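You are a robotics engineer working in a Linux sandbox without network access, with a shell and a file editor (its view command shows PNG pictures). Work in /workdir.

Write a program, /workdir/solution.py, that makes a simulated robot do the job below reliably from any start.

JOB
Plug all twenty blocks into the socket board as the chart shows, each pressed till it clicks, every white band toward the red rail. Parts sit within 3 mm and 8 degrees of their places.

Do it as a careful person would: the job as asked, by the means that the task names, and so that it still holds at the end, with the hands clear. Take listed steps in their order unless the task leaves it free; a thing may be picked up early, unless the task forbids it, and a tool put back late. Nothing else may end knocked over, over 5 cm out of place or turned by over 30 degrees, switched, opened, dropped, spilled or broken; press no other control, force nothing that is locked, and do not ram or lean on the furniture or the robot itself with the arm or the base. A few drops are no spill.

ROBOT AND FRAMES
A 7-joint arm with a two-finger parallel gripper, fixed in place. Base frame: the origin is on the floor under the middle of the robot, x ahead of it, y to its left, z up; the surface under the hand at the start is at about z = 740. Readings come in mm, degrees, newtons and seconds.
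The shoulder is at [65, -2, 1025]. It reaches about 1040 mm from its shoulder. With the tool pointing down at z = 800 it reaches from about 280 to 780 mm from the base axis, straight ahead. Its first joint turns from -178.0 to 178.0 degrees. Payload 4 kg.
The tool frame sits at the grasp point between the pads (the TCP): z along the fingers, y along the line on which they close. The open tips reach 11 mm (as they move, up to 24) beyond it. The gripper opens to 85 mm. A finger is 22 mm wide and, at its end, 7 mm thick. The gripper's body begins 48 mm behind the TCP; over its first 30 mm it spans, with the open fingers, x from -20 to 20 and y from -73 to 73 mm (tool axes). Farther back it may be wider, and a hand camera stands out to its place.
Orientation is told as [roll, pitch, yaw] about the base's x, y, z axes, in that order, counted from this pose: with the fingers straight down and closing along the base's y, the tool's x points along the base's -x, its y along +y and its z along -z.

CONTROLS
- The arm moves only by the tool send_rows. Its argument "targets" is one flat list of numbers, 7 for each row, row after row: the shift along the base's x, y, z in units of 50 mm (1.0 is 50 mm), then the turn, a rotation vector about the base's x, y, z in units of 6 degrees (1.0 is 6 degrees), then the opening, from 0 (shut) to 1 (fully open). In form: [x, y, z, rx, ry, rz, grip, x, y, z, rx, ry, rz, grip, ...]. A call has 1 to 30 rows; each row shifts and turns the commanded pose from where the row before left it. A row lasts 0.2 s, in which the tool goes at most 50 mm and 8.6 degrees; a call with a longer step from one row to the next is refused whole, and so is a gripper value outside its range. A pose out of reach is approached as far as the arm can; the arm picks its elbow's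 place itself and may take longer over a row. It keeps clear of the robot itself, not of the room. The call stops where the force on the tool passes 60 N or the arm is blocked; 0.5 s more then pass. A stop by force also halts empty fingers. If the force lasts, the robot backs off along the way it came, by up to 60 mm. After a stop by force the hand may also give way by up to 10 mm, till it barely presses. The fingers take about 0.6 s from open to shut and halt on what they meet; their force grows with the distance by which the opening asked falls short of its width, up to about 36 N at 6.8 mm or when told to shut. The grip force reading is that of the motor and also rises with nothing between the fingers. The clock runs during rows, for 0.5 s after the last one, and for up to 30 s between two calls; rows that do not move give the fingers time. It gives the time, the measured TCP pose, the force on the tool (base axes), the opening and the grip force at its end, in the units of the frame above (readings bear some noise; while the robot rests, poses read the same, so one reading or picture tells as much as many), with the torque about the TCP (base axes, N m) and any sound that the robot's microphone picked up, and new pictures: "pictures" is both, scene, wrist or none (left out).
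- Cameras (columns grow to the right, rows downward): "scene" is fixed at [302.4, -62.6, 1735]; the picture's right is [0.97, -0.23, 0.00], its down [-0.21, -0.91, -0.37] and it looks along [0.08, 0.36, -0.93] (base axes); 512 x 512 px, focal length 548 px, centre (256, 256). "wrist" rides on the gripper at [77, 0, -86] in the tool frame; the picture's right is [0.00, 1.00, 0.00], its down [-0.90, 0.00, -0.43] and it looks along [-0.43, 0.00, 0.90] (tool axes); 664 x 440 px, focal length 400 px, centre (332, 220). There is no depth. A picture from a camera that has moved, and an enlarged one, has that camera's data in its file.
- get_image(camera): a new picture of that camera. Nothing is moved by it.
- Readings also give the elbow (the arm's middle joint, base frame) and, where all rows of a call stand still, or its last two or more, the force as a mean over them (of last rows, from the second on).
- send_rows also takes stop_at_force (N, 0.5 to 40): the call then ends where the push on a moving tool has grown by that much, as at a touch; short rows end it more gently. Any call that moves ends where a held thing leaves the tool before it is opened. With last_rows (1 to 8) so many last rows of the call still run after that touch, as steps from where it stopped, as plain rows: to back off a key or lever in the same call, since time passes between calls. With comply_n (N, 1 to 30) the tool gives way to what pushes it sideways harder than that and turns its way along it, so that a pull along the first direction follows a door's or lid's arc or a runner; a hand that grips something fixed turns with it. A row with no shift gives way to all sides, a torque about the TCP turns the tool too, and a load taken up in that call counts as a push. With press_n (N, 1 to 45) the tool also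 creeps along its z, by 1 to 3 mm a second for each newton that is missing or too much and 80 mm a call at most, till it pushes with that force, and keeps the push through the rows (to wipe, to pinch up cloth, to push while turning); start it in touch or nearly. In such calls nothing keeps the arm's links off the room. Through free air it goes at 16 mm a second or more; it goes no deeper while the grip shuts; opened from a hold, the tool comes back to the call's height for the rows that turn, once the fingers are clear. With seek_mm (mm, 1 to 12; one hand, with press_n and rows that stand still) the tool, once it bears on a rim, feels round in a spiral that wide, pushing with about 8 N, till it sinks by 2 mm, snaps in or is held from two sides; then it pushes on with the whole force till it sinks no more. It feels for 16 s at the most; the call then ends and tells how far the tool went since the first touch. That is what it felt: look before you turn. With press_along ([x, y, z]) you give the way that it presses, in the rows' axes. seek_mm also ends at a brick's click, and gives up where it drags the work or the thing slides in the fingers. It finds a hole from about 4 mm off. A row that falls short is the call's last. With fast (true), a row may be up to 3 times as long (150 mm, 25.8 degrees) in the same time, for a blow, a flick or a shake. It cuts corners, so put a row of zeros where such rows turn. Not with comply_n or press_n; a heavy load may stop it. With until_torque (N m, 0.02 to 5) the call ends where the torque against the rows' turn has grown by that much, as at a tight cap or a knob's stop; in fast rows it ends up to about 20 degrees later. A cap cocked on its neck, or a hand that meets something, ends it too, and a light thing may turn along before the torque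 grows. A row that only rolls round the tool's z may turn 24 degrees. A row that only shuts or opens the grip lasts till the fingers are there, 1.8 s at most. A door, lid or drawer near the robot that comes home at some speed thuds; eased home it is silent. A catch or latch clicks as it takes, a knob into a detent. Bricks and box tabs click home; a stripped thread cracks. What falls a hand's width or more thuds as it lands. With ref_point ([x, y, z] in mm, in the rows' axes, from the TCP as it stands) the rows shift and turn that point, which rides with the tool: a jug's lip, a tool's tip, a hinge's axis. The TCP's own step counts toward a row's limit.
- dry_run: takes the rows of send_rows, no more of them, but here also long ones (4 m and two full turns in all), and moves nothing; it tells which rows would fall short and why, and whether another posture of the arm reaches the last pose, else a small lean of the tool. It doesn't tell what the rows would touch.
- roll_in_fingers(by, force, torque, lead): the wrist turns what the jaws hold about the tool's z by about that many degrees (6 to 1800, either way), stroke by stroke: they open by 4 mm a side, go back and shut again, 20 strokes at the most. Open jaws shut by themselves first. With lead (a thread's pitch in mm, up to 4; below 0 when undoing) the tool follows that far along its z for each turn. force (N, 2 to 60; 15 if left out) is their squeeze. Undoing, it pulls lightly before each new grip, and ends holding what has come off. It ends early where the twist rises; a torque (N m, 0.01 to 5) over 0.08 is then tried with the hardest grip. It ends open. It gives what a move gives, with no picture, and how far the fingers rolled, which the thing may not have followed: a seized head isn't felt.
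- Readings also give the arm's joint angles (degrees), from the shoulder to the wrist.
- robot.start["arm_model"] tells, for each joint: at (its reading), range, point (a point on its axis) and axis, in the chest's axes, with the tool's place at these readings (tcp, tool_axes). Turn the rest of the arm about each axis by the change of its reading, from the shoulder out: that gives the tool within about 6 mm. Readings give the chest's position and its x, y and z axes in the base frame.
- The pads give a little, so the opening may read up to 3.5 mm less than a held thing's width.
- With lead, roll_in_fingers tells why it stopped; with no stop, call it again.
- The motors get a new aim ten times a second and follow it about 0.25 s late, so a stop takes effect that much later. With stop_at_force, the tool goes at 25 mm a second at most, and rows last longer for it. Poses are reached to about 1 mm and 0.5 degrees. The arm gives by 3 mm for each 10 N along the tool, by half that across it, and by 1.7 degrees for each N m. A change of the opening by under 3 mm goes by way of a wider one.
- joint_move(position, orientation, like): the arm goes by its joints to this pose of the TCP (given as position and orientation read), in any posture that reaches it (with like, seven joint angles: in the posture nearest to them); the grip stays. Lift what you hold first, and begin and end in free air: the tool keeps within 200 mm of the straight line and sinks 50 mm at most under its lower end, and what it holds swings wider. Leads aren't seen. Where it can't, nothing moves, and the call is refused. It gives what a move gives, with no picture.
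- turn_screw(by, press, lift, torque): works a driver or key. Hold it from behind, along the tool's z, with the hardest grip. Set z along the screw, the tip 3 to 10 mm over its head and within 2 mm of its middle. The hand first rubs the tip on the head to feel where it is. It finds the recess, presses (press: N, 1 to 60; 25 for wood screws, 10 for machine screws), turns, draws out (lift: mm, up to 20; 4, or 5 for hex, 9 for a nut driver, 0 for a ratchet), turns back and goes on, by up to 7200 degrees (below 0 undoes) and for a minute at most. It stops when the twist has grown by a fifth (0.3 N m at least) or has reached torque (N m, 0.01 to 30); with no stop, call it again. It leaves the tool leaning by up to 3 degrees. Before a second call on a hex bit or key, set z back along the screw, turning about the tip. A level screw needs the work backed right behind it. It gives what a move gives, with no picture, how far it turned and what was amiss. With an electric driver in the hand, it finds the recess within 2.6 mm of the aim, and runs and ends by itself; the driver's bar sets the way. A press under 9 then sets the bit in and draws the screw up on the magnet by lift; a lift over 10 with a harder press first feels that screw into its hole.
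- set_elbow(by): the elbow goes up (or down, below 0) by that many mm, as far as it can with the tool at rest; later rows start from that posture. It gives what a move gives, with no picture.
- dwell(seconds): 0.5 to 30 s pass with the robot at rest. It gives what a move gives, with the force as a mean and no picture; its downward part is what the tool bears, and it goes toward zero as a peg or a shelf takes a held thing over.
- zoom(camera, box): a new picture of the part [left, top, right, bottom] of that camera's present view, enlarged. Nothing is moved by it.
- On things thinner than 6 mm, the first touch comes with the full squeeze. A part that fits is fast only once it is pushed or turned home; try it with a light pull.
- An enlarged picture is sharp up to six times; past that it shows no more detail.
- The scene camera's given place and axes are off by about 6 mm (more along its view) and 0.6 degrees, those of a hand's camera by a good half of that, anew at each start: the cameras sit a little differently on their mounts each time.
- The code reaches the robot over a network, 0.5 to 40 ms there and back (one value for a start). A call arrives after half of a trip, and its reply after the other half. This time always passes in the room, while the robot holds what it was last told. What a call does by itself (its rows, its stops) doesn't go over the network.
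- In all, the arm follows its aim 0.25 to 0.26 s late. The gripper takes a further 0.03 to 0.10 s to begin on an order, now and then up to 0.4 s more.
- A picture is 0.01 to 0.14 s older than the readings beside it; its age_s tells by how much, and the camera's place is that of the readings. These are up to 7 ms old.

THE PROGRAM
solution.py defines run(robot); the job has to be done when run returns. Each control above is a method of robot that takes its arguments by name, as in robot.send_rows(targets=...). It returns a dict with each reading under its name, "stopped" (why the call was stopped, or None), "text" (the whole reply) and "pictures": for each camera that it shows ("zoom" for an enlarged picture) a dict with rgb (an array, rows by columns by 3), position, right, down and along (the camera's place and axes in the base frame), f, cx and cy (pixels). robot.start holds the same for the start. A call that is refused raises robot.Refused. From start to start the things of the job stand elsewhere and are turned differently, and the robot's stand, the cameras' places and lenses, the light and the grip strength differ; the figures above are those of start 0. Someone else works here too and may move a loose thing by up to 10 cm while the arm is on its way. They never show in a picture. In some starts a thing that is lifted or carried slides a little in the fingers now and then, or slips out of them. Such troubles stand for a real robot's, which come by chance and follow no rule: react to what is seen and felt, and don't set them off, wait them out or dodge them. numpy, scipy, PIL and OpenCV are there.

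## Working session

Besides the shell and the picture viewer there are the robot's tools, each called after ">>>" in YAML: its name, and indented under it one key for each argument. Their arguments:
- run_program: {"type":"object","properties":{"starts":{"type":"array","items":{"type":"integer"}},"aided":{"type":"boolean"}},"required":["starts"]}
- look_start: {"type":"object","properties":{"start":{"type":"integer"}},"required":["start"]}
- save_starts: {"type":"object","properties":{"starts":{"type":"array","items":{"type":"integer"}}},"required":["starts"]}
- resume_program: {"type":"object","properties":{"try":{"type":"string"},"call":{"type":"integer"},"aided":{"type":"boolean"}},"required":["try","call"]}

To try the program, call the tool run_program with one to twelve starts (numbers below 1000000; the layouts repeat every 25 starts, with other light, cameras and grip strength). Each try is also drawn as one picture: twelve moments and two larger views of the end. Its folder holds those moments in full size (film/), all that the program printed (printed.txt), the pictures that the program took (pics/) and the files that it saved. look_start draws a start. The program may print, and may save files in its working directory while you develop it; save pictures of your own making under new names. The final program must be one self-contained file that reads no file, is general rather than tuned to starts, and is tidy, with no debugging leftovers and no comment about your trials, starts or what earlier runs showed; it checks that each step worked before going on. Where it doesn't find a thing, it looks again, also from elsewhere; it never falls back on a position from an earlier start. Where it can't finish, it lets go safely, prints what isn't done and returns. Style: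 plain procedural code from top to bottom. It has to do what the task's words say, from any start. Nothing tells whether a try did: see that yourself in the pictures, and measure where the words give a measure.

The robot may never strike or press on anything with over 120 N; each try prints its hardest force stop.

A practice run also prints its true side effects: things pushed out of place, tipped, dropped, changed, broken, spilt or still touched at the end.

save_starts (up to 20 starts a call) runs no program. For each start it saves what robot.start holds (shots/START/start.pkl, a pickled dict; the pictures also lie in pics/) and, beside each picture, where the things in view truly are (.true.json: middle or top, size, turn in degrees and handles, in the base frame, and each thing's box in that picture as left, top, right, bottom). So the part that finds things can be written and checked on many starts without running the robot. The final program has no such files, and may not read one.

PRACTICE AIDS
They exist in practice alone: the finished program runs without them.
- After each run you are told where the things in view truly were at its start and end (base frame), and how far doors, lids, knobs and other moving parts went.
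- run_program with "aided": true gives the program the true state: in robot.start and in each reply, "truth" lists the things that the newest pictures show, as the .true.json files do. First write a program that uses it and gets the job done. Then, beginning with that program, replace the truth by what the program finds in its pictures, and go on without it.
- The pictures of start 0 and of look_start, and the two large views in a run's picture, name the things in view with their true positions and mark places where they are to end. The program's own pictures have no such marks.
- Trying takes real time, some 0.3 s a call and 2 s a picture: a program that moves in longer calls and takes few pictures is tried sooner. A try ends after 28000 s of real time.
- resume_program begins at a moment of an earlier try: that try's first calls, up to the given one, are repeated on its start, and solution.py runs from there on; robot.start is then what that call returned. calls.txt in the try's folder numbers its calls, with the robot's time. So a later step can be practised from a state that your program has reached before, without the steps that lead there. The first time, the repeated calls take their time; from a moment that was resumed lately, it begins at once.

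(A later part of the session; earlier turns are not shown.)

```bash
cd /workdir && cat src/p7*.py src/p8*.py
```

```text
# ---------------------------------------------------------------- looking round

BENCH_CORNERS = np.array([(-380.0, -250.0, 9.0), (480.0, 330.0, 39.0)])


def chart_views(job, height):
    """Views of the chart that stands behind the board."""
    stands = ((30, 0, 65), (70, 30, 58), (100, 60, 50))
    views = [picture_from(job, [camera_over(job, x, y, height + more, (90 - bearing_of(job, (x, y))) * square, pitch)
                                for square in (1, 0.5) for y, more, pitch in stands])
             for x in (100, 0, -100)]
    return [view for view in views if view is not None]


def survey(job, height):
    """Views of the whole bench."""
    set_opening(job, FULLY_OPEN)
    across = (-270, -110, 50, 210, 360)
    rows = ((-170, across, 25), (-70, across[::-1], -5), (-20, across, 25), (130, across[::-1], 25),
            (240, (-300, -190, 230, 340), 25))
    views = [picture_from(job, [camera_over(job, x, y + aside, height + 40 * (y > 200), 0, pitch + more)
                                for aside in (0, -40, 40, -80, -120) for more in (0, -12, 12, -25)])
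             for y, xs, pitch in rows for x in xs]
    return [view for view in views if view is not None]


def aimed_at(job, place, distance, side, pitch, yaw):
    """The tool pose from which the camera sees a place above the fingers, from the left (-1), middle or right (1)."""
    tool = camera_over(job, *place[:2], 0, yaw, pitch) @ pose(turn_about(0, 10 * side))
    camera = tool @ MOUNT
    return shifted(tool, place - distance * camera[:3, :3] @ unit(np.array([-0.3 * side, -0.2, 1])) - camera[:3, 3])


def views_round(job, place, distance):
    """Views of a place from four sides, as far as the arm gets there."""
    set_opening(job, FULLY_OPEN)
    solids, views = joined(boxes([(-2000, 2000, -2000, 2000, -50, TRAVEL_HEIGHT - 15)]), *job["tall"].values()), []
    for side, pitch in ((-1, 14), (0, 34), (1, 14), (0, -4)):
        tools = np.array([aimed_at(job, place, distance + far, side * part, pitch + more, 0)
                          for part in (1, 0.4) for more in (0, 12, -12, 24) for far in (0, 50, 110)])
        tools = tools[(clearance(tools, hand_boxes(FULLY_OPEN), solids, 20.0) > 14) & (joint_room(job, tools) > 4)]
        views.append(picture_from(job, tools[:9:3]))
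    return [view for view in views if view is not None]


def missing_kinds(job):
    kinds = list(job["wanted"])
    for block in job["loose"] + job["plugged"]:
        kinds.remove(block["kind"])
    return kinds


def refit(job, block, views, spreads):
    """The pose at which the views show a block close to where it was, or None if they don't."""
    kind, before = block["kind"], block["pose"]
    solids = near(joined(job["supports"], other_blocks(job, block)), before[:3, 3], 100)
    patches = [patch_round(job, view, kind, before[:3, 3]) for view in views]
    moves = grid(np.arange(-8, 9), np.arange(-8, 9), [0], [0], [0], (-8, -4, 0, 4, 8))
    guesses = nudged(before, moves @ leeway(before, np.eye(4), np.ones(6)))
    guess = guesses[(match_scores(patches, kind, guesses, 1.0).sum(0) - 0.02 * length(moves)).argmax()]
    found, share = fit_edges(views, guess, part_box(kind), solids, (1.6, 1.2, 0.8), leeway(guess, np.eye(4), spreads))
    paint, edges = match_scores(patches, kind, found[None], 1.0)[:, 0]
    same = length(found[:3, 3] - before[:3, 3]) < 5 and length(turn_between(before, found)) < 10
    shows = share > 0.38 and paint > -0.05 and share + paint + edges > 1.0 or share + edges > SHARP_OUTLINE
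    return found if same and shows else None


def take_stock(job, views, corners):
    """Bring the list of loose blocks between two corners up to date."""
    for block in job["loose"]:
        place = block["pose"][:3, 3]
        showing = views_of(job, views, place)
        if len(showing) >= 2 and (corners[0, :2] < place[:2]).all() and (place[:2] < corners[1, :2]).all():
            found = refit(job, block, showing, (3, 3, 3, 10, 10, 10))
            if found is None:
                forget(job, block)
            else:
                block["pose"] = levelled(found)
    if missing_kinds(job):
        job["loose"] += find_blocks(job, views, missing_kinds(job), job["loose"] + job["plugged"], *corners)


def corners_round(place, reach):
    return np.c_[place[:2] + [[-reach], [reach]], (9, 59)]


def look_again(job, place, reach):
    """Look for blocks within some reach of a place."""
    take_stock(job, views_round(job, np.r_[place[:2], 20.0], 190 + reach), corners_round(place, reach))


def search_bench(job, views):
    """Find the blocks in the views, and take a closer look at those that have toppled or show poorly."""
    known = list(job["loose"])
    take_stock(job, views, BENCH_CORNERS)
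    for block in [block for block in job["loose"] if not any(block is other for other in known)]:
        if block["score"] < 1.5 or not upright(block["pose"]):
            place = block["pose"][:3, 3]
            forget(job, block)
            take_stock(job, views_round(job, place, 200) + views_of(job, views, place), corners_round(place, 25))
    learn_clutter(job, views)


def learn_bench(job):
    """Find the board, the chart, the racks and the blocks; tell what could not be found, if anything."""
    board_views = find_board(job)
    if board_views is None:
        return "the board"
    job["tall"] = {"back of the bench": boxes([(-260, 310, 170, 260, 0, 60), (-260, 310, 200, 330, 0, 160),
                                               (-260, 310, 260, 500, 0, 280), (295, 900, 80, 260, 0, 140),
                                               (370, 900, 260, 500, 0, 300)])}
    views = board_views
    for height in (330, 380):
        charts = chart_views(job, height + 90)
        views = views + survey(job, height)
        calibrate(job, views + charts, 0)
        balance_colours(job, board_views + charts)
        chart, score = find_chart(job, charts) if charts else (None, 0.0)
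        job["wanted"] = read_chart(job, charts, chart) if score > 0.6 else None
        if job["wanted"]:
            racks = [rack for rack, score in (find_rack(views, side) for side in (-1, 1)) if score > 0.4]
            panel, score = find_solar_panel(job, views)
            furnish(job, chart, racks, panel if score > 0.5 else None)
            learn_grounds(job, views)
            search_bench(job, views + charts)
            if missing_kinds(job):
                search_bench(job, survey(job, 270))
            return None
    return "the chart"


def check_board(job):
    """Look at the board, and count as loose again any block that doesn't sit in its cell the right way round."""
    views = views_round(job, np.array([0.0, 0.0, BOARD_TOP]), 290)
    for block in job["plugged"]:
        kind, goal = block["kind"], block["pose"]
        showing = views_of(job, views, goal[:3, 3])
        if len(showing) < 2:
            continue
        found = refit(job, block, showing, (2, 2, 3, 5, 5, 5))
        patches = [patch_round(job, view, kind, goal[:3, 3]) for view in showing]
        right, wrong = match_scores(patches, kind, goal @ TWINS[[0, 4]], 1.0)[0]
        if found is None or length(found[:3, 3] - goal[:3, 3]) > 2.5 or KINDS[kind][4] and wrong > right + 0.05:
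            job["plugged"] = [other for other in job["plugged"] if other is not block]
    take_stock(job, views, corners_round(np.zeros(2), 130))


# ---------------------------------------------------------------- taking and plugging a block

HELD_VIEW = [200, 180, 464, 400]


def hover_over(job, tool, way):
    """The pose back along a way from which the hand and its load pass over all blocks."""
    lowest = clearance(tool, hand_and_load(job), TABLE, 100.0)[0]
    return shifted(tool, way * max((TRAVEL_HEIGHT - lowest) / way[2], 35))


def feel_to(job, goal, step=5.0, force=5.0):
    """Move slowly, stopping at a touch; tell whether nothing was met."""
    go_straight(job, goal, step, stop_at_force=force)
    return not job["stopped"]


def settle(job, goal, within):
    """Correct the tool's pose till it is close to a goal."""
    for _ in range(4):
        off = miss(job, goal)
        if off < within or not feel_to(job, line_between(job["tool"], goal, 10)[6 if off < 1.5 else 9], 2.0):
            break
    return miss(job, goal) < 2 * within


def ease_off(job):
    """Give way till the hand barely presses."""
    for _ in range(2):
        if length(job["force"]) > 4:
            send(job, [np.r_[unit(job["force"]) * min(length(job["force"]) / 2.5, 8), 0, 0, 0]])


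def let_go(job, opening, way):
    """Open the hand and draw it back."""
    ease_off(job)
    set_opening(job, opening)
    job["load"] = []
    go_straight(job, hover_over(job, job["tool"], way), 12.0)


def hold(job, block, grip):
    job["load"] = [block_boxes(block["kind"], inverse(grip))]
    return grip


def cross_lines(kind, axis):
    """A block's edges and band borders along one of its axes: their middles and the faces beside them."""
    signs = np.insert(grid((-1, 1), (-1, 1)), axis, 0, 1)
    points = signs * (BODY - BEVEL)
    if KINDS[kind][4] and axis != 1:
        sides = signs[signs[:, 1] > 0] * (1, 0, 1)
        return np.vstack([points, sides * BODY + (0, BAND_START, 0)]), np.vstack([signs, sides])
    return points, signs


def edge_profile(view, width):
    """For each direction in the plane between the pads, how much of an edge runs there from pad to pad."""
    angles = np.arange(5.0, 65.0, 0.04)
    eye = placed(inverse(view["tool"]), view["camera"][None, :3, 3])[0]
    ways = np.c_[-np.sin(np.radians(angles)), 0 * angles, np.cos(np.radians(angles))]
    points = eye * (1, 0, 1) + 130 * ways[:, None] + np.linspace(-0.45, 0.45, 24)[:, None] * (0, width, 0)
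    colours = sample(view["rgb"].astype(np.float32), project(view, placed(view["tool"], points.reshape(-1, 3))))
    colours = np.log(colours.reshape(len(angles), 6, 4, 3).mean(2) + 15)
    rise = 5 * gaussian_filter(colours, (2, 0, 0), order=(1, 0, 0))
    slope = length(rise) + length(rise - rise.mean(2, keepdims=True))
    peaks = (slope == maximum_filter(slope, (7, 1))) * slope ** 2 / (slope ** 2 + 0.07 ** 2)
    spread = np.exp(-(np.arange(-12, 13) / 5.5) ** 2)
    return angles, np.max([np.roll(peaks, shift - 12, 0) * part for shift, part in enumerate(spread)], 0).mean(1)


def seen_grip(block, view, grip, trust):
    """How the fingers hold a block, from a view of it; None if it doesn't show.

    The trust is in the grip known so far: how little (mm) the block may have shifted sideways and downward.
    """
    kind, tool = block["kind"], view["tool"]
    axis = np.abs(grip[:3, 1]).argmax()
    points, signs = cross_lines(kind, axis)
    angles, profile = edge_profile(view, 2 * BODY[axis])
    held, eye = inverse(grip), placed(inverse(tool), view["camera"][None, :3, 3])[0]
    along = unit((held[:3, 3] - eye) * (1, 0, 1))
    shifts = grid(np.arange(-14, 14.1, 0.2), np.arange(-12, 12.1, 0.75)) @ [np.cross(along, (0, 1, 0)), along]
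    moved = shifts @ tool[:3, :3].T
    doubt = (0.25 * np.log1p((length(moved[:, :2]) / trust[0]) ** 2)
             + 0.25 * np.log1p((moved[:, 2] / np.where(moved[:, 2] < 0, trust[1], min(trust))) ** 2))
    best = (-np.inf, 0.0, held)
    for angle in 3 * np.sinh(np.arange(-3.6, 3.7, 0.1)):
        turned = pose(turn_about(1, angle) @ held[:3, :3], held[:3, 3])
        local_eye = placed(inverse(turned), eye[None])[0]
        facing = np.where(signs == 0, -1, (signs * local_eye - BODY) / length(local_eye))
        weights = np.clip(facing.max(1) / 0.2, 0, 1)
        ways = placed(turned, points) + shifts[:, None] - eye
        shown = np.interp(np.degrees(np.arctan2(-ways[..., 0], ways[..., 2])), angles, profile) @ weights
        scores = shown - 0.5 * weights.sum() - doubt - 0.25 * np.log1p((angle / (2 * trust[0])) ** 2)
        if scores.max() > best[0]:
            best = (scores.max(), shown[scores.argmax()] / weights.sum(), shifted(turned, shifts[scores.argmax()]))
    view["clear"][3:-3, 3:-3] = 255
    skew = (1.0 if axis == 0 else 3.0) * trust[0]
    found, share = fit_edges([view], tool @ best[2], part_box(kind), boxes([]), (1.5, 1.0, 0.6),
                             leeway(tool @ best[2], tool, (0.15, 1, 0.15, skew, 0.3, skew)))
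    return inverse(found) @ tool if best[1] > 0.45 and share > 0.35 else None


def take(job, block):
    """Check that a block is still there, grip it and lift it; return the grip, or None with the hand empty."""
    plan = block["plan"]
    way, relative = plan["way"], inverse(block["pose"]) @ plan["tool"]
    set_opening(job, plan["opening"])
    if not travel(job, hover_over(job, plan["tool"], way)):
        return None
    spreads = (3, 3, 0.1, 0.2, 0.2, 6) if np.abs(block["pose"][2, :3]).max() > 0.9999 else (2, 2, 0.7, 2, 2, 3)
    found = refit(job, block, [send(job, [np.zeros(6)], pictures="wrist")], spreads)
    if found is None:
        return None
    block["pose"], goal = found, found @ relative
    goal = raised(goal, max(1.2 - clearance(goal, hand_boxes(plan["width"]), TABLE)[0], 0))
    before = shifted(goal, 18 * way)
    free = feel_to(job, before) and settle(job, before, 0.9) and feel_to(job, goal, 3.0, 4.0)
    if miss(job, goal) < (7 if free else 3.5):
        ease_off(job)
        settle(job, goal, 1.0)
        grip = plan["grip"] @ inverse(goal) @ job["tool"]
        grip[:3, 3] -= grip[:3, 1] * (grip[:3, 1] @ grip[:3, 3])
        set_opening(job, 0)
        if plan["width"] - 5 < job["width"] < plan["span"] + 4:
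            hold(job, block, grip)
            view = go_straight(job, hover_over(job, job["tool"], way), 10.0, picture=True)
            if not load_lost(job):
                seen = seen_grip(block, view, grip, (0.7 if plan["span"] == plan["width"] else 3, 3))
                return hold(job, block, grip if seen is None else seen)
    let_go(job, plan["opening"], way)
    return None


def push_in(job, goal, seek):
    """Push a held block's pins down to a tool pose; tell how far it stays above it."""
    if seek:
        feel_to(job, raised(job["tool"], -7), 1.0, 3.0)
        down = (-job["bench"][:3, 2]).tolist()
        send(job, [np.zeros(6)] * 2, press_n=12, seek_mm=4, press_along=down)
    else:
        feel_to(job, raised(job["tool"], goal[2, 3] - 3 - job["tool"][2, 3]), 2.0, 7.0)
    return job["tool"][2, 3] - goal[2, 3]


def set_down(job, block, grip, place):
    """Line a held block up over a place and lower it; return the grip and how that ended."""
    goal, plug = place["goal"], place["cell"] is not None
    height, trust = 4 + PIN_LENGTH * upright(goal), (0.7, 3)
    if not feel_to(job, raised(goal @ grip, height + 2)):
        return grip, "blocked"
    for attempt in range(3):
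        view = take_reading(job, job["robot"].zoom(camera="wrist", box=HELD_VIEW))
        seen = None if load_lost(job) else seen_grip(block, view, grip, trust)
        if seen is not None:
            grip = hold(job, block, seen)
        if load_lost(job) or np.isinf(put_costs(job, block, (goal @ grip)[None], place["width"] - 1.5)[0][0]):
            return grip, "blocked"
        settle(job, raised(goal @ grip, height), 0.7)
        job["heard"] = ""
        if not upright(goal):
            feel_to(job, raised(job["tool"], -height - 3), 1.5, 2.5)
            return grip, "done"
        left = push_in(job, goal @ grip, attempt > 0)
        if plug and left < 9 and "snap" not in job["heard"]:
            send(job, [np.zeros(6)] * 5, press_n=20, press_along=(-job["bench"][:3, 2]).tolist())
            left = job["tool"][2, 3] - (goal @ grip)[2, 3]
        if "snap" in job["heard"] if plug else left < 5:
            return grip, "done"
        if abs(left - PIN_LENGTH) < 6:
            grip, trust = inverse(raised(job["tool"] @ inverse(grip), PIN_LENGTH - left)) @ job["tool"], (3, 0.7)
        ease_off(job)
        go_straight(job, raised(job["tool"], (goal @ grip)[2, 3] + height + 2 - job["tool"][2, 3]), 5.0)
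        if left < 2:
            return grip, "refused"
    return grip, "blocked"


def deliver(job, block, grip):
    """Carry a held block to the best place for it and leave it there; tell whether that worked."""
    for _ in range(5):
        place = best_put(job, block, destinations(job, block), grip[None], round(job["width"]), np.zeros(1))
        if place is None:
            break
        tool, outcome = place["goal"] @ grip, "blocked"
        if travel(job, hover_over(job, tool, UP)):
            grip, outcome = set_down(job, block, grip, place)
        if load_lost(job):
            return False
        if outcome == "done":
            if place["cell"] is None:
                spot = np.r_[(job["tool"] @ inverse(grip))[:2, 3], RACK_TOP + np.abs(place["goal"][2, :3]) @ BODY]
                job["loose"].append({"kind": block["kind"], "pose": pose(place["goal"][:3, :3], spot)})
                job["parked"].append((block["kind"], place["goal"]))
            else:
                job["plugged"].append({"kind": block["kind"], "pose": place["goal"], "cell": place["cell"]})
            let_go(job, place["release"], UP)
            return True
        job["tried"].append(tool)
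        job["refused"] += [place["cell"]] * (outcome == "refused")
        go_straight(job, hover_over(job, job["tool"], UP), 10.0)
    lay_down(job, block)
    return False


def lay_down(job, block):
    """Lay a held block on a free spot just as it is held."""
    spots = grid(np.arange(-280, 281, 20), np.arange(-140, 141, 20), [0])
    axes = camera_over(job, 0, 0, 0, 0, 0)[:3, :3]
    tools = pose(axes, spots)
    tools = raised(tools, 100 - clearance(raised(tools, 100), hand_and_load(job), TABLE, 200.0))
    tools = np.concatenate([tools, raised(tools, RACK_TOP)])
    room = clearance(tools, hand_and_load(job), joined(other_blocks(job, block), *job["tall"].values()), 40.0)
    under = clearance(raised(tools, 1.0), hand_and_load(job), job["supports"], 20.0)
    on_table = np.arange(len(tools)) < len(spots)
    on_rack = point_gaps(tools[:, :3, 3] * (1, 1, 0), job["fixed"]["racks"]).min(1, initial=np.inf) < 1
    scores = np.where(on_table, np.minimum(room, 2 * under), np.where(on_rack & (under > 0), room - 10, -np.inf))
    for tool in tools[np.argsort(0.02 * length(tools[:, :2, 3]) - scores)[:6]]:
        if travel(job, hover_over(job, tool, UP)) or load_lost(job):
            break
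    feel_to(job, raised(job["tool"], -job["tool"][2, 3]), 3.0, 3.0)
    let_go(job, job["width"] + 12, UP)


def move_block(job, block):
    """Take a block to its cell or to a rack; where that fails, look where the blocks now are."""
    place, missing = block["pose"][:3, 3], len(missing_kinds(job))
    grip = take(job, block)
    forget(job, block)
    if grip is None:
        job["tried"].append(block["plan"]["tool"])
    elif deliver(job, block, grip):
        return
    else:
        job["load"], place = [], job["tool"][:3, 3]
        go_straight(job, hover_over(job, job["tool"], UP), 12.0)
    look_again(job, place, 115)
    if len(missing_kinds(job)) > missing:
        search_bench(job, survey(job, 300))


def run(robot):
    job = new_job(robot)
    unfound = learn_bench(job)
    if unfound:
        print(f"Not done: {unfound} was not found, so no block is plugged in.")
        return
    moves = 0
    for height in (280, 350, 230, None):
        while moves < 70 and (block := next_block(job)):
            move_block(job, block)
            moves += 1
        check_board(job)
        if len(job["plugged"]) == len(CELLS) or height is None:
            break
        if missing_kinds(job):
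            search_bench(job, survey(job, height))
    travel(job, job["home"])
    left = missing_kinds(job) + [block["kind"] for block in job["loose"]]
    if left:
        print("Not done: these blocks are not plugged in: " + ", ".join(left))
```

>>> run_program:
  starts: [194,181,219,193,196,175,183,184,186,189]

```text
start 194: the program ran to its end; ended at 1119 s after 568 calls; force stops 0; side effects: none; picture: runs/021_start194/film.png
truly, at the start (base frame, mm): toggle block middle [404.0, 193.0, 763.0], turned 2.0 degrees; resistor block middle [674.0, 299.0, 749.0], turned -45.0 degrees; diode block middle [470.0, 638.0, 758.0], turned -176.0 degrees; red lamp block middle [389.0, 274.0, 761.0], turned 38.0 degrees; push button block middle [316.0, 271.0, 759.0], turned 112.0 degrees; link block middle [706.0, 116.0, 757.0], turned 18.0 degrees; power resistor block middle [241.0, 337.0, 760.0], turned 55.0 degrees; green lamp block middle [783.0, 170.0, 761.0], turned 179.0 degrees; toggle block middle [398.0, 396.0, 765.0], turned 66.0 degrees; dimmer block middle [633.0, 474.0, 762.0], turned 107.0 degrees; resistor block middle [825.0, 227.0, 758.0], turned -125.0 degrees; yellow lamp block middle [551.0, 510.0, 761.0], turned -13.0 degrees; push button block middle [380.0, 342.0, 759.0], turned -60.0 degrees; diode block middle [290.0, 300.0, 749.0], turned -21.0 degrees; link block middle [506.0, 135.0, 757.0], turned 48.0 degrees; buzzer block middle [669.0, 418.0, 760.0], turned -58.0 degrees
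truly, at the end (base frame, mm): toggle block middle [531.0, 445.0, 768.0], turned 135.0 degrees; resistor block middle [674.0, 299.0, 749.0], turned -45.0 degrees; diode block middle [460.0, 374.0, 763.0], turned -45.0 degrees; red lamp block middle [425.0, 339.0, 766.0], turned -45.0 degrees; push button block middle [561.0, 415.0, 764.0], turned 135.0 degrees; link block middle [549.0, 285.0, 763.0], turned 135.0 degrees; power resistor block middle [490.0, 344.0, 765.0], turned -45.0 degrees; green lamp block middle [455.0, 309.0, 766.0], turned -45.0 degrees; toggle block middle [590.0, 385.0, 768.0], turned -45.0 degrees; dimmer block middle [555.0, 350.0, 767.0], turned 135.0 degrees; resistor block middle [520.0, 315.0, 763.0], turned -45.0 degrees; yellow lamp block middle [484.0, 279.0, 766.0], turned -45.0 degrees; push button block middle [620.0, 356.0, 764.0], turned -45.0 degrees; diode block middle [585.0, 320.0, 763.0], turned -45.0 degrees; link block middle [525.0, 380.0, 763.0], turned -45.0 degrees; buzzer block middle [514.0, 250.0, 765.0], turned -45.0 degrees
Not done: these blocks are not plugged in: resistor

start 181: the program ran to its end; ended at 1230 s after 622 calls; force stops 0; side effects: none; picture: runs/021_start181/film.png
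truly, at the start (base frame, mm): toggle block middle [325.0, 217.0, 763.0], turned 17.0 degrees; resistor block middle [379.0, 239.0, 758.0], turned 68.0 degrees; diode block middle [236.0, 535.0, 752.0], turned -92.0 degrees; red lamp block middle [791.0, 256.0, 761.0], turned 116.0 degrees; push button block middle [604.0, 98.0, 759.0], turned -94.0 degrees; link block middle [438.0, 83.0, 757.0], turned 11.0 degrees; power resistor block middle [311.0, 287.0, 760.0], turned 57.0 degrees; green lamp block middle [678.0, 346.0, 749.0], turned -145.0 degrees; toggle block middle [167.0, 340.0, 763.0], turned -141.0 degrees; dimmer block middle [369.0, 404.0, 755.0], turned 139.0 degrees; resistor block middle [527.0, 190.0, 760.0], turned 37.0 degrees; yellow lamp block middle [325.0, 538.0, 761.0], turned -139.0 degrees; push button block middle [390.0, 132.0, 749.0], turned -170.0 degrees; diode block middle [185.0, 422.0, 758.0], turned 46.0 degrees; link block middle [725.0, 204.0, 757.0], turned -84.0 degrees; buzzer block middle [391.0, 472.0, 762.0], turned -45.0 degrees
truly, at the end (base frame, mm): toggle block middle [460.0, 445.0, 768.0], turned 135.0 degrees; resistor block middle [449.0, 315.0, 763.0], turned -45.0 degrees; diode block middle [514.0, 320.0, 763.0], turned -45.0 degrees; red lamp block middle [354.0, 339.0, 766.0], turned -45.0 degrees; push button block middle [549.0, 356.0, 764.0], turned -44.0 degrees; link block middle [455.0, 380.0, 763.0], turned -45.0 degrees; power resistor block middle [419.0, 344.0, 765.0], turned 135.0 degrees; green lamp block middle [384.0, 309.0, 766.0], turned -45.0 degrees; toggle block middle [520.0, 385.0, 768.0], turned 135.0 degrees; dimmer block middle [484.0, 350.0, 767.0], turned -45.0 degrees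; resistor block middle [425.0, 409.0, 763.0], turned 135.0 degrees; yellow lamp block middle [414.0, 279.0, 766.0], turned -45.0 degrees; push button block middle [490.0, 415.0, 764.0], turned -45.0 degrees; diode block middle [390.0, 374.0, 763.0], turned -46.0 degrees; link block middle [479.0, 285.0, 763.0], turned -45.0 degrees; buzzer block middle [443.0, 250.0, 765.0], turned -45.0 degrees

start 219: the program ran to its end; ended at 1149 s after 579 calls; force stops 0; side effects: none; picture: runs/021_start219/film.png
truly, at the start (base frame, mm): toggle block middle [404.0, 193.0, 763.0], turned 2.0 degrees; resistor block middle [674.0, 299.0, 749.0], turned -45.0 degrees; diode block middle [470.0, 638.0, 758.0], turned -176.0 degrees; red lamp block middle [389.0, 274.0, 761.0], turned 38.0 degrees; push button block middle [316.0, 271.0, 759.0], turned 112.0 degrees; link block middle [706.0, 116.0, 757.0], turned 18.0 degrees; power resistor block middle [241.0, 337.0, 760.0], turned 55.0 degrees; green lamp block middle [783.0, 170.0, 761.0], turned 179.0 degrees; toggle block middle [398.0, 396.0, 765.0], turned 66.0 degrees; dimmer block middle [633.0, 474.0, 762.0], turned 107.0 degrees; resistor block middle [825.0, 227.0, 758.0], turned -125.0 degrees; yellow lamp block middle [551.0, 510.0, 761.0], turned -13.0 degrees; push button block middle [380.0, 342.0, 759.0], turned -60.0 degrees; diode block middle [290.0, 300.0, 749.0], turned -21.0 degrees; link block middle [506.0, 135.0, 757.0], turned 48.0 degrees; buzzer block middle [669.0, 418.0, 760.0], turned -58.0 degrees
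truly, at the end (base frame, mm): toggle block middle [531.0, 445.0, 768.0], turned -45.0 degrees; resistor block middle [520.0, 315.0, 763.0], turned 135.0 degrees; diode block middle [585.0, 320.0, 763.0], turned -45.0 degrees; red lamp block middle [425.0, 339.0, 766.0], turned -45.0 degrees; push button block middle [561.0, 415.0, 764.0], turned -45.0 degrees; link block middle [549.0, 285.0, 763.0], turned -45.0 degrees; power resistor block middle [614.0, 291.0, 765.0], turned 135.0 degrees; green lamp block middle [455.0, 309.0, 766.0], turned -45.0 degrees; toggle block middle [590.0, 385.0, 768.0], turned -45.0 degrees; dimmer block middle [555.0, 350.0, 767.0], turned 135.0 degrees; resistor block middle [496.0, 409.0, 763.0], turned -45.0 degrees; yellow lamp block middle [484.0, 279.0, 766.0], turned -45.0 degrees; push button block middle [620.0, 356.0, 764.0], turned -45.0 degrees; diode block middle [460.0, 374.0, 763.0], turned -45.0 degrees; link block middle [525.0, 380.0, 763.0], turned 135.0 degrees; buzzer block middle [514.0, 250.0, 765.0], turned -45.0 degrees

start 193: the program ran to its end; ended at 1049 s after 560 calls; force stops 0; side effects: none; picture: runs/021_start193/film.png
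truly, at the start (base frame, mm): toggle block middle [476.0, 66.0, 763.0], turned -51.0 degrees; resistor block middle [675.0, 192.0, 758.0], turned 122.0 degrees; diode block middle [273.0, 498.0, 760.0], turned 135.0 degrees; red lamp block middle [358.0, 149.0, 761.0], turned -10.0 degrees; push button block middle [595.0, 187.0, 759.0], turned -97.0 degrees; link block middle [381.0, 207.0, 757.0], turned -91.0 degrees; power resistor block middle [217.0, 530.0, 753.0], turned 143.0 degrees; green lamp block middle [738.0, 283.0, 761.0], turned 85.0 degrees; toggle block middle [235.0, 295.0, 763.0], turned 70.0 degrees; dimmer block middle [136.0, 433.0, 762.0], turned 157.0 degrees; resistor block middle [478.0, 534.0, 758.0], turned -55.0 degrees; yellow lamp block middle [538.0, 517.0, 761.0], turned 79.0 degrees; push button block middle [561.0, 101.0, 759.0], turned 11.0 degrees; diode block middle [291.0, 560.0, 758.0], turned 140.0 degrees; link block middle [575.0, 436.0, 757.0], turned 65.0 degrees; buzzer block middle [355.0, 463.0, 754.0], turned -45.0 degrees
truly, at the end (base frame, mm): toggle block middle [484.0, 421.0, 768.0], turned 135.0 degrees; resistor block middle [414.0, 350.0, 763.0], turned 135.0 degrees; diode block middle [354.0, 409.0, 763.0], turned -45.0 degrees; red lamp block middle [319.0, 374.0, 766.0], turned -45.0 degrees; push button block middle [514.0, 391.0, 764.0], turned 135.0 degrees; link block middle [419.0, 415.0, 763.0], turned -45.0 degrees; power resistor block middle [384.0, 380.0, 765.0], turned 135.0 degrees; green lamp block middle [349.0, 344.0, 766.0], turned -43.0 degrees; toggle block middle [425.0, 480.0, 768.0], turned 135.0 degrees; dimmer block middle [449.0, 385.0, 767.0], turned 135.0 degrees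; resistor block middle [390.0, 445.0, 763.0], turned -45.0 degrees; yellow lamp block middle [378.0, 315.0, 766.0], turned -45.0 degrees; push button block middle [455.0, 450.0, 764.0], turned 135.0 degrees; diode block middle [479.0, 356.0, 763.0], turned -45.0 degrees; link block middle [443.0, 320.0, 763.0], turned 135.0 degrees; buzzer block middle [408.0, 285.0, 765.0], turned -45.0 degrees

start 196: the program ran to its end; ended at 1304 s after 667 calls; force stops 0; side effects: none; picture: runs/021_start196/film.png
truly, at the start (base frame, mm): toggle block middle [392.0, 227.0, 761.0], turned 102.0 degrees; resistor block middle [365.0, 553.0, 754.0], turned 169.0 degrees; diode block middle [128.0, 545.0, 749.0], turned 121.0 degrees; red lamp block middle [604.0, 233.0, 761.0], turned 139.0 degrees; push button block middle [437.0, 22.0, 759.0], turned -56.0 degrees; link block middle [229.0, 278.0, 757.0], turned -167.0 degrees; power resistor block middle [10.0, 425.0, 749.0], turned -27.0 degrees; green lamp block middle [438.0, 271.0, 762.0], turned -109.0 degrees; toggle block middle [368.0, 602.0, 749.0], turned 102.0 degrees; dimmer block middle [273.0, 216.0, 762.0], turned 74.0 degrees; resistor block middle [509.0, 150.0, 756.0], turned -154.0 degrees; yellow lamp block middle [126.0, 473.0, 761.0], turned 150.0 degrees; push button block middle [471.0, 137.0, 749.0], turned -93.0 degrees; diode block middle [186.0, 246.0, 758.0], turned -43.0 degrees; link block middle [472.0, 65.0, 757.0], turned 25.0 degrees; buzzer block middle [405.0, 651.0, 760.0], turned 142.0 degrees
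truly, at the end (base frame, mm): toggle block middle [354.0, 480.0, 768.0], turned -46.0 degrees; resistor block middle [319.0, 445.0, 763.0], turned -45.0 degrees; diode block middle [284.0, 409.0, 763.0], turned -45.0 degrees; red lamp block middle [248.0, 374.0, 766.0], turned -45.0 degrees; push button block middle [384.0, 450.0, 764.0], turned -45.0 degrees; link block middle [373.0, 320.0, 763.0], turned -45.0 degrees; power resistor block middle [438.0, 326.0, 765.0], turned 135.0 degrees; green lamp block middle [278.0, 344.0, 766.0], turned -45.0 degrees; toggle block middle [414.0, 421.0, 768.0], turned 135.0 degrees; dimmer block middle [378.0, 385.0, 767.0], turned -45.0 degrees; resistor block middle [343.0, 350.0, 763.0], turned 135.0 degrees; yellow lamp block middle [308.0, 315.0, 766.0], turned -45.0 degrees; push button block middle [443.0, 391.0, 764.0], turned 135.0 degrees; diode block middle [408.0, 356.0, 763.0], turned -45.0 degrees; link block middle [349.0, 415.0, 763.0], turned 135.0 degrees; buzzer block middle [337.0, 285.0, 765.0], turned -45.0 degrees

start 175: the program ran to its end; ended at 980 s after 515 calls; force stops 0; side effects: none; picture: runs/021_start175/film.png
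truly, at the start (base frame, mm): toggle block middle [650.0, 241.0, 763.0], turned -86.0 degrees; resistor block middle [625.0, 169.0, 758.0], turned -42.0 degrees; diode block middle [351.0, 457.0, 758.0], turned 138.0 degrees; red lamp block middle [322.0, 103.0, 749.0], turned 24.0 degrees; push button block middle [384.0, 158.0, 759.0], turned -158.0 degrees; link block middle [582.0, 12.0, 757.0], turned -19.0 degrees; power resistor block middle [90.0, 319.0, 749.0], turned 131.0 degrees; green lamp block middle [588.0, 369.0, 761.0], turned 19.0 degrees; toggle block middle [277.0, 584.0, 763.0], turned 44.0 degrees; dimmer block middle [425.0, 529.0, 762.0], turned 34.0 degrees; resistor block middle [565.0, 161.0, 758.0], turned 52.0 degrees; yellow lamp block middle [101.0, 371.0, 761.0], turned 127.0 degrees; push button block middle [589.0, 117.0, 759.0], turned -62.0 degrees; diode block middle [303.0, 184.0, 758.0], turned 151.0 degrees; link block middle [230.0, 247.0, 757.0], turned -155.0 degrees; buzzer block middle [158.0, 450.0, 760.0], turned 129.0 degrees
truly, at the end (base frame, mm): toggle block middle [390.0, 445.0, 768.0], turned 135.0 degrees; resistor block middle [354.0, 409.0, 763.0], turned 135.0 degrees; diode block middle [443.0, 320.0, 763.0], turned -45.0 degrees; red lamp block middle [284.0, 339.0, 766.0], turned -45.0 degrees; push button block middle [419.0, 415.0, 764.0], turned -45.0 degrees; link block middle [384.0, 380.0, 763.0], turned 135.0 degrees; power resistor block middle [473.0, 291.0, 765.0], turned 135.0 degrees; green lamp block middle [313.0, 309.0, 766.0], turned -45.0 degrees; toggle block middle [449.0, 385.0, 768.0], turned -45.0 degrees; dimmer block middle [414.0, 350.0, 767.0], turned -45.0 degrees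; resistor block middle [378.0, 315.0, 763.0], turned -45.0 degrees; yellow lamp block middle [343.0, 279.0, 766.0], turned -45.0 degrees; push button block middle [479.0, 356.0, 764.0], turned -45.0 degrees; diode block middle [319.0, 374.0, 763.0], turned -45.0 degrees; link block middle [408.0, 285.0, 763.0], turned 135.0 degrees; buzzer block middle [373.0, 250.0, 765.0], turned -45.0 degrees

start 183: the program ran to its end; ended at 1088 s after 598 calls; force stops 0; side effects: none; picture: runs/021_start183/film.png
truly, at the start (base frame, mm): toggle block middle [352.0, 216.0, 763.0], turned 52.0 degrees; resistor block middle [402.0, 187.0, 758.0], turned -149.0 degrees; diode block middle [339.0, 617.0, 749.0], turned 14.0 degrees; red lamp block middle [630.0, 92.0, 761.0], turned -90.0 degrees; push button block middle [420.0, 238.0, 759.0], turned -147.0 degrees; link block middle [741.0, 208.0, 749.0], turned 148.0 degrees; power resistor block middle [212.0, 421.0, 760.0], turned 70.0 degrees; green lamp block middle [554.0, 41.0, 761.0], turned -140.0 degrees; toggle block middle [376.0, 288.0, 763.0], turned -108.0 degrees; dimmer block middle [482.0, 660.0, 762.0], turned -59.0 degrees; resistor block middle [460.0, 224.0, 749.0], turned -78.0 degrees; yellow lamp block middle [298.0, 508.0, 761.0], turned -3.0 degrees; push button block middle [721.0, 246.0, 749.0], turned 134.0 degrees; diode block middle [282.0, 296.0, 758.0], turned 52.0 degrees; link block middle [674.0, 378.0, 757.0], turned -79.0 degrees; buzzer block middle [499.0, 576.0, 761.0], turned 112.0 degrees
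truly, at the end (base frame, mm): toggle block middle [496.0, 480.0, 768.0], turned 135.0 degrees; resistor block middle [460.0, 445.0, 763.0], turned -45.0 degrees; diode block middle [549.0, 356.0, 763.0], turned -45.0 degrees; red lamp block middle [390.0, 374.0, 766.0], turned -45.0 degrees; push button block middle [525.0, 450.0, 764.0], turned -45.0 degrees; link block middle [490.0, 415.0, 763.0], turned -45.0 degrees; power resistor block middle [455.0, 380.0, 765.0], turned 135.0 degrees; green lamp block middle [419.0, 344.0, 766.0], turned -45.0 degrees; toggle block middle [555.0, 421.0, 768.0], turned -45.0 degrees; dimmer block middle [520.0, 385.0, 767.0], turned 135.0 degrees; resistor block middle [484.0, 350.0, 763.0], turned 135.0 degrees; yellow lamp block middle [449.0, 315.0, 766.0], turned -45.0 degrees; push button block middle [585.0, 391.0, 764.0], turned -45.0 degrees; diode block middle [425.0, 409.0, 763.0], turned -44.0 degrees; link block middle [514.0, 320.0, 763.0], turned 135.0 degrees; buzzer block middle [479.0, 285.0, 765.0], turned -45.0 degrees

start 184: the program ran to its end; ended at 991 s after 500 calls; force stops 0; side effects: none; picture: runs/021_start184/film.png
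truly, at the start (base frame, mm): toggle block middle [547.0, 535.0, 763.0], turned 66.0 degrees; resistor block middle [621.0, 436.0, 758.0], turned 107.0 degrees; diode block middle [304.0, 502.0, 759.0], turned 46.0 degrees; red lamp block middle [477.0, 178.0, 749.0], turned 26.0 degrees; push button block middle [558.0, 45.0, 759.0], turned 52.0 degrees; link block middle [626.0, 327.0, 757.0], turned 134.0 degrees; power resistor block middle [393.0, 605.0, 760.0], turned -172.0 degrees; green lamp block middle [710.0, 195.0, 761.0], turned 51.0 degrees; toggle block middle [261.0, 310.0, 763.0], turned 166.0 degrees; dimmer block middle [212.0, 390.0, 762.0], turned 54.0 degrees; resistor block middle [658.0, 157.0, 758.0], turned 32.0 degrees; yellow lamp block middle [470.0, 651.0, 761.0], turned -45.0 degrees; push button block middle [408.0, 211.0, 759.0], turned 124.0 degrees; diode block middle [356.0, 247.0, 758.0], turned -61.0 degrees; link block middle [598.0, 95.0, 757.0], turned 116.0 degrees; buzzer block middle [585.0, 500.0, 760.0], turned 122.0 degrees
truly, at the end (base frame, mm): toggle block middle [555.0, 421.0, 768.0], turned 135.0 degrees; resistor block middle [484.0, 350.0, 763.0], turned 135.0 degrees; diode block middle [425.0, 409.0, 763.0], turned -45.0 degrees; red lamp block middle [390.0, 374.0, 766.0], turned -45.0 degrees; push button block middle [525.0, 450.0, 764.0], turned 135.0 degrees; link block middle [514.0, 320.0, 763.0], turned -45.0 degrees; power resistor block middle [455.0, 380.0, 765.0], turned -45.0 degrees; green lamp block middle [419.0, 344.0, 766.0], turned -45.0 degrees; toggle block middle [496.0, 480.0, 768.0], turned -45.0 degrees; dimmer block middle [520.0, 385.0, 767.0], turned 135.0 degrees; resistor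 block middle [460.0, 445.0, 763.0], turned 135.0 degrees; yellow lamp block middle [449.0, 315.0, 766.0], turned -45.0 degrees; push button block middle [585.0, 391.0, 764.0], turned 135.0 degrees; diode block middle [549.0, 356.0, 763.0], turned -45.0 degrees; link block middle [490.0, 415.0, 763.0], turned 135.0 degrees; buzzer block middle [479.0, 285.0, 765.0], turned -45.0 degrees

start 186: the program ran to its end; ended at 999 s after 564 calls; force stops 0; side effects: none; picture: runs/021_start186/film.png
truly, at the start (base frame, mm): toggle block middle [635.0, 10.0, 763.0], turned -172.0 degrees; resistor block middle [816.0, 287.0, 758.0], turned 132.0 degrees; diode block middle [370.0, 78.0, 758.0], turned -94.0 degrees; red lamp block middle [325.0, 178.0, 761.0], turned -85.0 degrees; push button block middle [695.0, 84.0, 749.0], turned -155.0 degrees; link block middle [602.0, -30.0, 757.0], turned 131.0 degrees; power resistor block middle [528.0, 388.0, 760.0], turned -28.0 degrees; green lamp block middle [419.0, 12.0, 749.0], turned -37.0 degrees; toggle block middle [273.0, 213.0, 763.0], turned 168.0 degrees; dimmer block middle [626.0, 291.0, 762.0], turned -71.0 degrees; resistor block middle [765.0, 214.0, 758.0], turned -149.0 degrees; yellow lamp block middle [209.0, 354.0, 761.0], turned 48.0 degrees; push button block middle [612.0, 369.0, 759.0], turned -53.0 degrees; diode block middle [249.0, 381.0, 758.0], turned -51.0 degrees; link block middle [525.0, -37.0, 757.0], turned -158.0 degrees; buzzer block middle [285.0, 431.0, 749.0], turned 4.0 degrees
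truly, at the end (base frame, mm): toggle block middle [460.0, 374.0, 768.0], turned 135.0 degrees; resistor block middle [425.0, 339.0, 763.0], turned 135.0 degrees; diode block middle [390.0, 303.0, 763.0], turned -45.0 degrees; red lamp block middle [354.0, 268.0, 766.0], turned -45.0 degrees; push button block middle [549.0, 285.0, 764.0], turned -45.0 degrees; link block middle [479.0, 214.0, 763.0], turned -45.0 degrees; power resistor block middle [544.0, 220.0, 765.0], turned 135.0 degrees; green lamp block middle [384.0, 238.0, 766.0], turned -45.0 degrees; toggle block middle [520.0, 315.0, 768.0], turned 135.0 degrees; dimmer block middle [484.0, 279.0, 767.0], turned -45.0 degrees; resistor block middle [449.0, 244.0, 763.0], turned 136.0 degrees; yellow lamp block middle [414.0, 209.0, 766.0], turned -45.0 degrees; push button block middle [490.0, 344.0, 764.0], turned -45.0 degrees; diode block middle [514.0, 250.0, 763.0], turned -45.0 degrees; link block middle [455.0, 309.0, 763.0], turned -45.0 degrees; buzzer block middle [443.0, 179.0, 765.0], turned -45.0 degrees

start 189: the program ran to its end; ended at 1052 s after 534 calls; force stops 0; side effects: none; picture: runs/021_start189/film.png
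truly, at the start (base frame, mm): toggle block middle [675.0, 149.0, 763.0], turned 81.0 degrees; resistor block middle [425.0, 132.0, 758.0], turned 132.0 degrees; diode block middle [365.0, 532.0, 760.0], turned 49.0 degrees; red lamp block middle [363.0, 242.0, 761.0], turned -9.0 degrees; push button block middle [349.0, 155.0, 759.0], turned -41.0 degrees; link block middle [504.0, -13.0, 756.0], turned -93.0 degrees; power resistor block middle [286.0, 526.0, 760.0], turned -114.0 degrees; green lamp block middle [775.0, 280.0, 761.0], turned 107.0 degrees; toggle block middle [277.0, 259.0, 763.0], turned -132.0 degrees; dimmer block middle [557.0, 449.0, 762.0], turned 99.0 degrees; resistor block middle [402.0, 176.0, 758.0], turned -110.0 degrees; yellow lamp block middle [183.0, 379.0, 761.0], turned 128.0 degrees; push button block middle [722.0, 206.0, 759.0], turned 175.0 degrees; diode block middle [224.0, 268.0, 758.0], turned -38.0 degrees; link block middle [625.0, 91.0, 757.0], turned 118.0 degrees; buzzer block middle [379.0, 415.0, 756.0], turned -55.0 degrees
truly, at the end (base frame, mm): toggle block middle [460.0, 445.0, 768.0], turned -45.0 degrees; resistor block middle [449.0, 315.0, 763.0], turned -45.0 degrees; diode block middle [390.0, 374.0, 763.0], turned -45.0 degrees; red lamp block middle [354.0, 339.0, 766.0], turned -45.0 degrees; push button block middle [490.0, 415.0, 764.0], turned -45.0 degrees; link block middle [455.0, 380.0, 763.0], turned 135.0 degrees; power resistor block middle [419.0, 344.0, 765.0], turned 135.0 degrees; green lamp block middle [384.0, 309.0, 766.0], turned -44.0 degrees; toggle block middle [520.0, 385.0, 768.0], turned -45.0 degrees; dimmer block middle [484.0, 350.0, 767.0], turned 135.0 degrees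; resistor block middle [425.0, 409.0, 763.0], turned 135.0 degrees; yellow lamp block middle [414.0, 279.0, 766.0], turned -45.0 degrees; push button block middle [549.0, 356.0, 764.0], turned -46.0 degrees; diode block middle [514.0, 320.0, 763.0], turned -45.0 degrees; link block middle [479.0, 285.0, 763.0], turned 135.0 degrees; buzzer block middle [443.0, 250.0, 765.0], turned -46.0 degrees
```

```bash
cd /workdir && ls runs/021_start194 | head -100 | tr '\n' ' '; echo; grep -v "^      \(open\|feel\)" runs/021_start194/log.txt | grep -n -i "resistor\|CHECK\|find\|NOT\|FAIL\|bench" | cut -c1-190 | head -70
```

```text
calls.txt film film.png find01.pkl find02.pkl find03.pkl find04.pkl find05.pkl held052.pkl held053.pkl held055.pkl held056.pkl held058.pkl held059.pkl held061.pkl held062.pkl held064.pkl held065.pkl held066.pkl held068.pkl held069.pkl held071.pkl held072.pkl held074.pkl held075.pkl held077.pkl held078.pkl held080.pkl held081.pkl held083.pkl held084.pkl held086.pkl held087.pkl held089.pkl held090.pkl held092.pkl held093.pkl held095.pkl held096.pkl held098.pkl held099.pkl held101.pkl held102.pkl held104.pkl held105.pkl held106.pkl held107.pkl held109.pkl held110.pkl held112.pkl held113.pkl held115.pkl held116.pkl held118.pkl held119.pkl held120.pkl hover051.pkl hover054.pkl hover057.pkl hover060.pkl hover063.pkl hover067.pkl hover070.pkl hover073.pkl hover076.pkl hover079.pkl hover082.pkl hover085.pkl hover088.pkl hover091.pkl hover094.pkl hover097.pkl hover100.pkl hover103.pkl hover108.pkl hover111.pkl hover114.pkl hover117.pkl job.pkl log.txt pics printed.txt solution.py state01.pkl state02.pkl state03.pkl state04.pkl state05.pkl state06.pkl state07.pkl state08.pkl state09.pkl state10.pkl state11.pkl state12.pkl state13.pkl state14.pkl state15.pkl state16.pkl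 state17.pkl 
1:bench [538.2 332.6 740.4] t0 y-45 robot [-145.6 -615.7] views 29 racks ['[-178.   -22.3    0. ] t0 y0', '[177.9 -19.4   0. ] t0 y0'] ['chart', 'solar kit'] wanted True 69 127.3 116
2:  find 32 views [-380. -250.    9.] [480. 330.  39.] 20 missing 16 s
4:      power resistor [-277.2   34.5    9. ] t90 y-109 S2.50 s0.69 p1.04
7:      resistor [115.4  72.8  11.4] t67 y-180 S2.31 s0.78 p0.83
12:      power resistor [-213.1 -206.3   23. ] t0 y102 S2.20 s0.69 p0.87
19:      resistor [277.4 128.8  23. ] t0 y100 S1.84 s0.61 p0.63
23:  find 10 views [-282.4 -180.5    9. ] [-232.4 -130.5   59. ] 1 missing 1 s
26:  find 9 views [-302.2    9.5    9. ] [-252.2   59.5   59. ] 1 missing 1 s
27:      power resistor [-276.9   34.4    9. ] t90 y-109 S2.64 s0.70 p1.12
28:  find 10 views [90.4 47.8  9. ] [140.4  97.8  59. ] 1 missing 1 s
29:      resistor [117.5  72.9  11.1] t180 y180 S1.53 s0.49 p0.59
30:  find 9 views [-172.9 -221.2    9. ] [-122.9 -171.2   59. ] 1 missing 1 s
32:MOVE 1 power resistor [-276.9   34.4    9. ] t90 y-109 c4.3/6.9 w34/47 tw0 30>60 cell 6 call 109 t 224.2 real 333 cpu 61
33:    refit power resistor 1 [51] [-0.1 -0.4 -0.  -0.   0.   0.2] s0.88 p1.31 e0.56
107:MOVE 11 power resistor [-213.1 -206.3   23. ] t0 y102 c1.4/1.8 w18/31 tw0 0>0 cell 6 call 290 t 597.3 real 645 cpu 90
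108:    refit power resistor 1 [82] [ 0.1  0.4 -0.  -0.   0.  -1.5] s0.93 p1.01 e0.77
142:MOVE 16 resistor [277.4 128.8  23. ] t0 y100 c1.9/2.9 w18/31 tw0 30>30 cell 10 call 381 t 750.3 real 782 cpu 109
143:    refit resistor 1 [97] [-0.2  0.1 -0.  -0.   0.  -0.3] s0.84 p0.66 e0.57
198:CHECK 19 loose [('resistor', '[117.5  72.9  11.1] t180 y180')]
199:    refit power resistor 4 [123, 124, 122, 121] [-0.6 -0.1 -1.  -0.4  3.   0. ] s0.66 p0.93 e0.69
207:    refit power resistor 4 [121, 122, 124, 123] [-0.3 -0.1  0.2  0.9  1.1 -0.8] s0.54 p0.72 e0.74
212:    refit resistor 4 [122, 123, 121, 124] [-0.2 -0.4 -0.3 -0.7 -1.3 -0. ] s0.73 p0.48 e0.87
215:CHECKED 19 call 537 t 1051.0 real 1019 cpu 141
216:CHECK 19 loose [('resistor', '[117.5  72.9  11.1] t180 y180')]
217:    refit power resistor 4 [127, 128, 126, 125] [-0.4 -0.2 -0.4 -0.2  2.3 -0.4] s0.63 p0.96 e0.73
225:    refit power resistor 4 [125, 126, 128, 127] [-0.4 -0.1 -0.4  0.4 -0.2 -0.1] s0.64 p0.70 e0.71
230:    refit resistor 4 [126, 127, 125, 128] [ 0.2  0.   0.2 -0.2 -1.4  0.1] s0.77 p0.47 e0.88
233:CHECKED 19 call 546 t 1071.8 real 1035 cpu 146
234:CHECK 19 loose [('resistor', '[117.5  72.9  11.1] t180 y180')]
235:    refit power resistor 4 [131, 132, 130, 129] [-0.2 -0.1 -0.9 -0.8  2.2 -0.2] s0.68 p0.92 e0.74
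244:    refit power resistor 4 [129, 130, 132, 131] [-0.2 -0.1 -0.2 -0.1 -0.7  0.5] s0.64 p0.72 e0.71
249:    refit resistor 4 [130, 131, 129, 132] [ 0.1 -0.1 -0.   0.2 -1.4  0.2] s0.81 p0.48 e0.89
252:CHECKED 19 call 555 t 1093.5 real 1053 cpu 153
253:CHECK 19 loose [('resistor', '[117.5  72.9  11.1] t180 y180')]
254:    refit power resistor 4 [135, 136, 134, 133] [-0.4 -0.4 -0.5 -1.   2.5 -0.6] s0.68 p0.96 e0.73
263:    refit power resistor 4 [133, 134, 136, 135] [-0.4 -0.  -0.5  0.6 -0.7 -0.5] s0.64 p0.70 e0.71
268:    refit resistor 4 [134, 135, 133, 136] [ 0.2 -0.1  0.1  0.2 -1.5  0.2] s0.82 p0.47 e0.89
271:CHECKED 19 call 564 t 1115.7 real 1070 cpu 159
```

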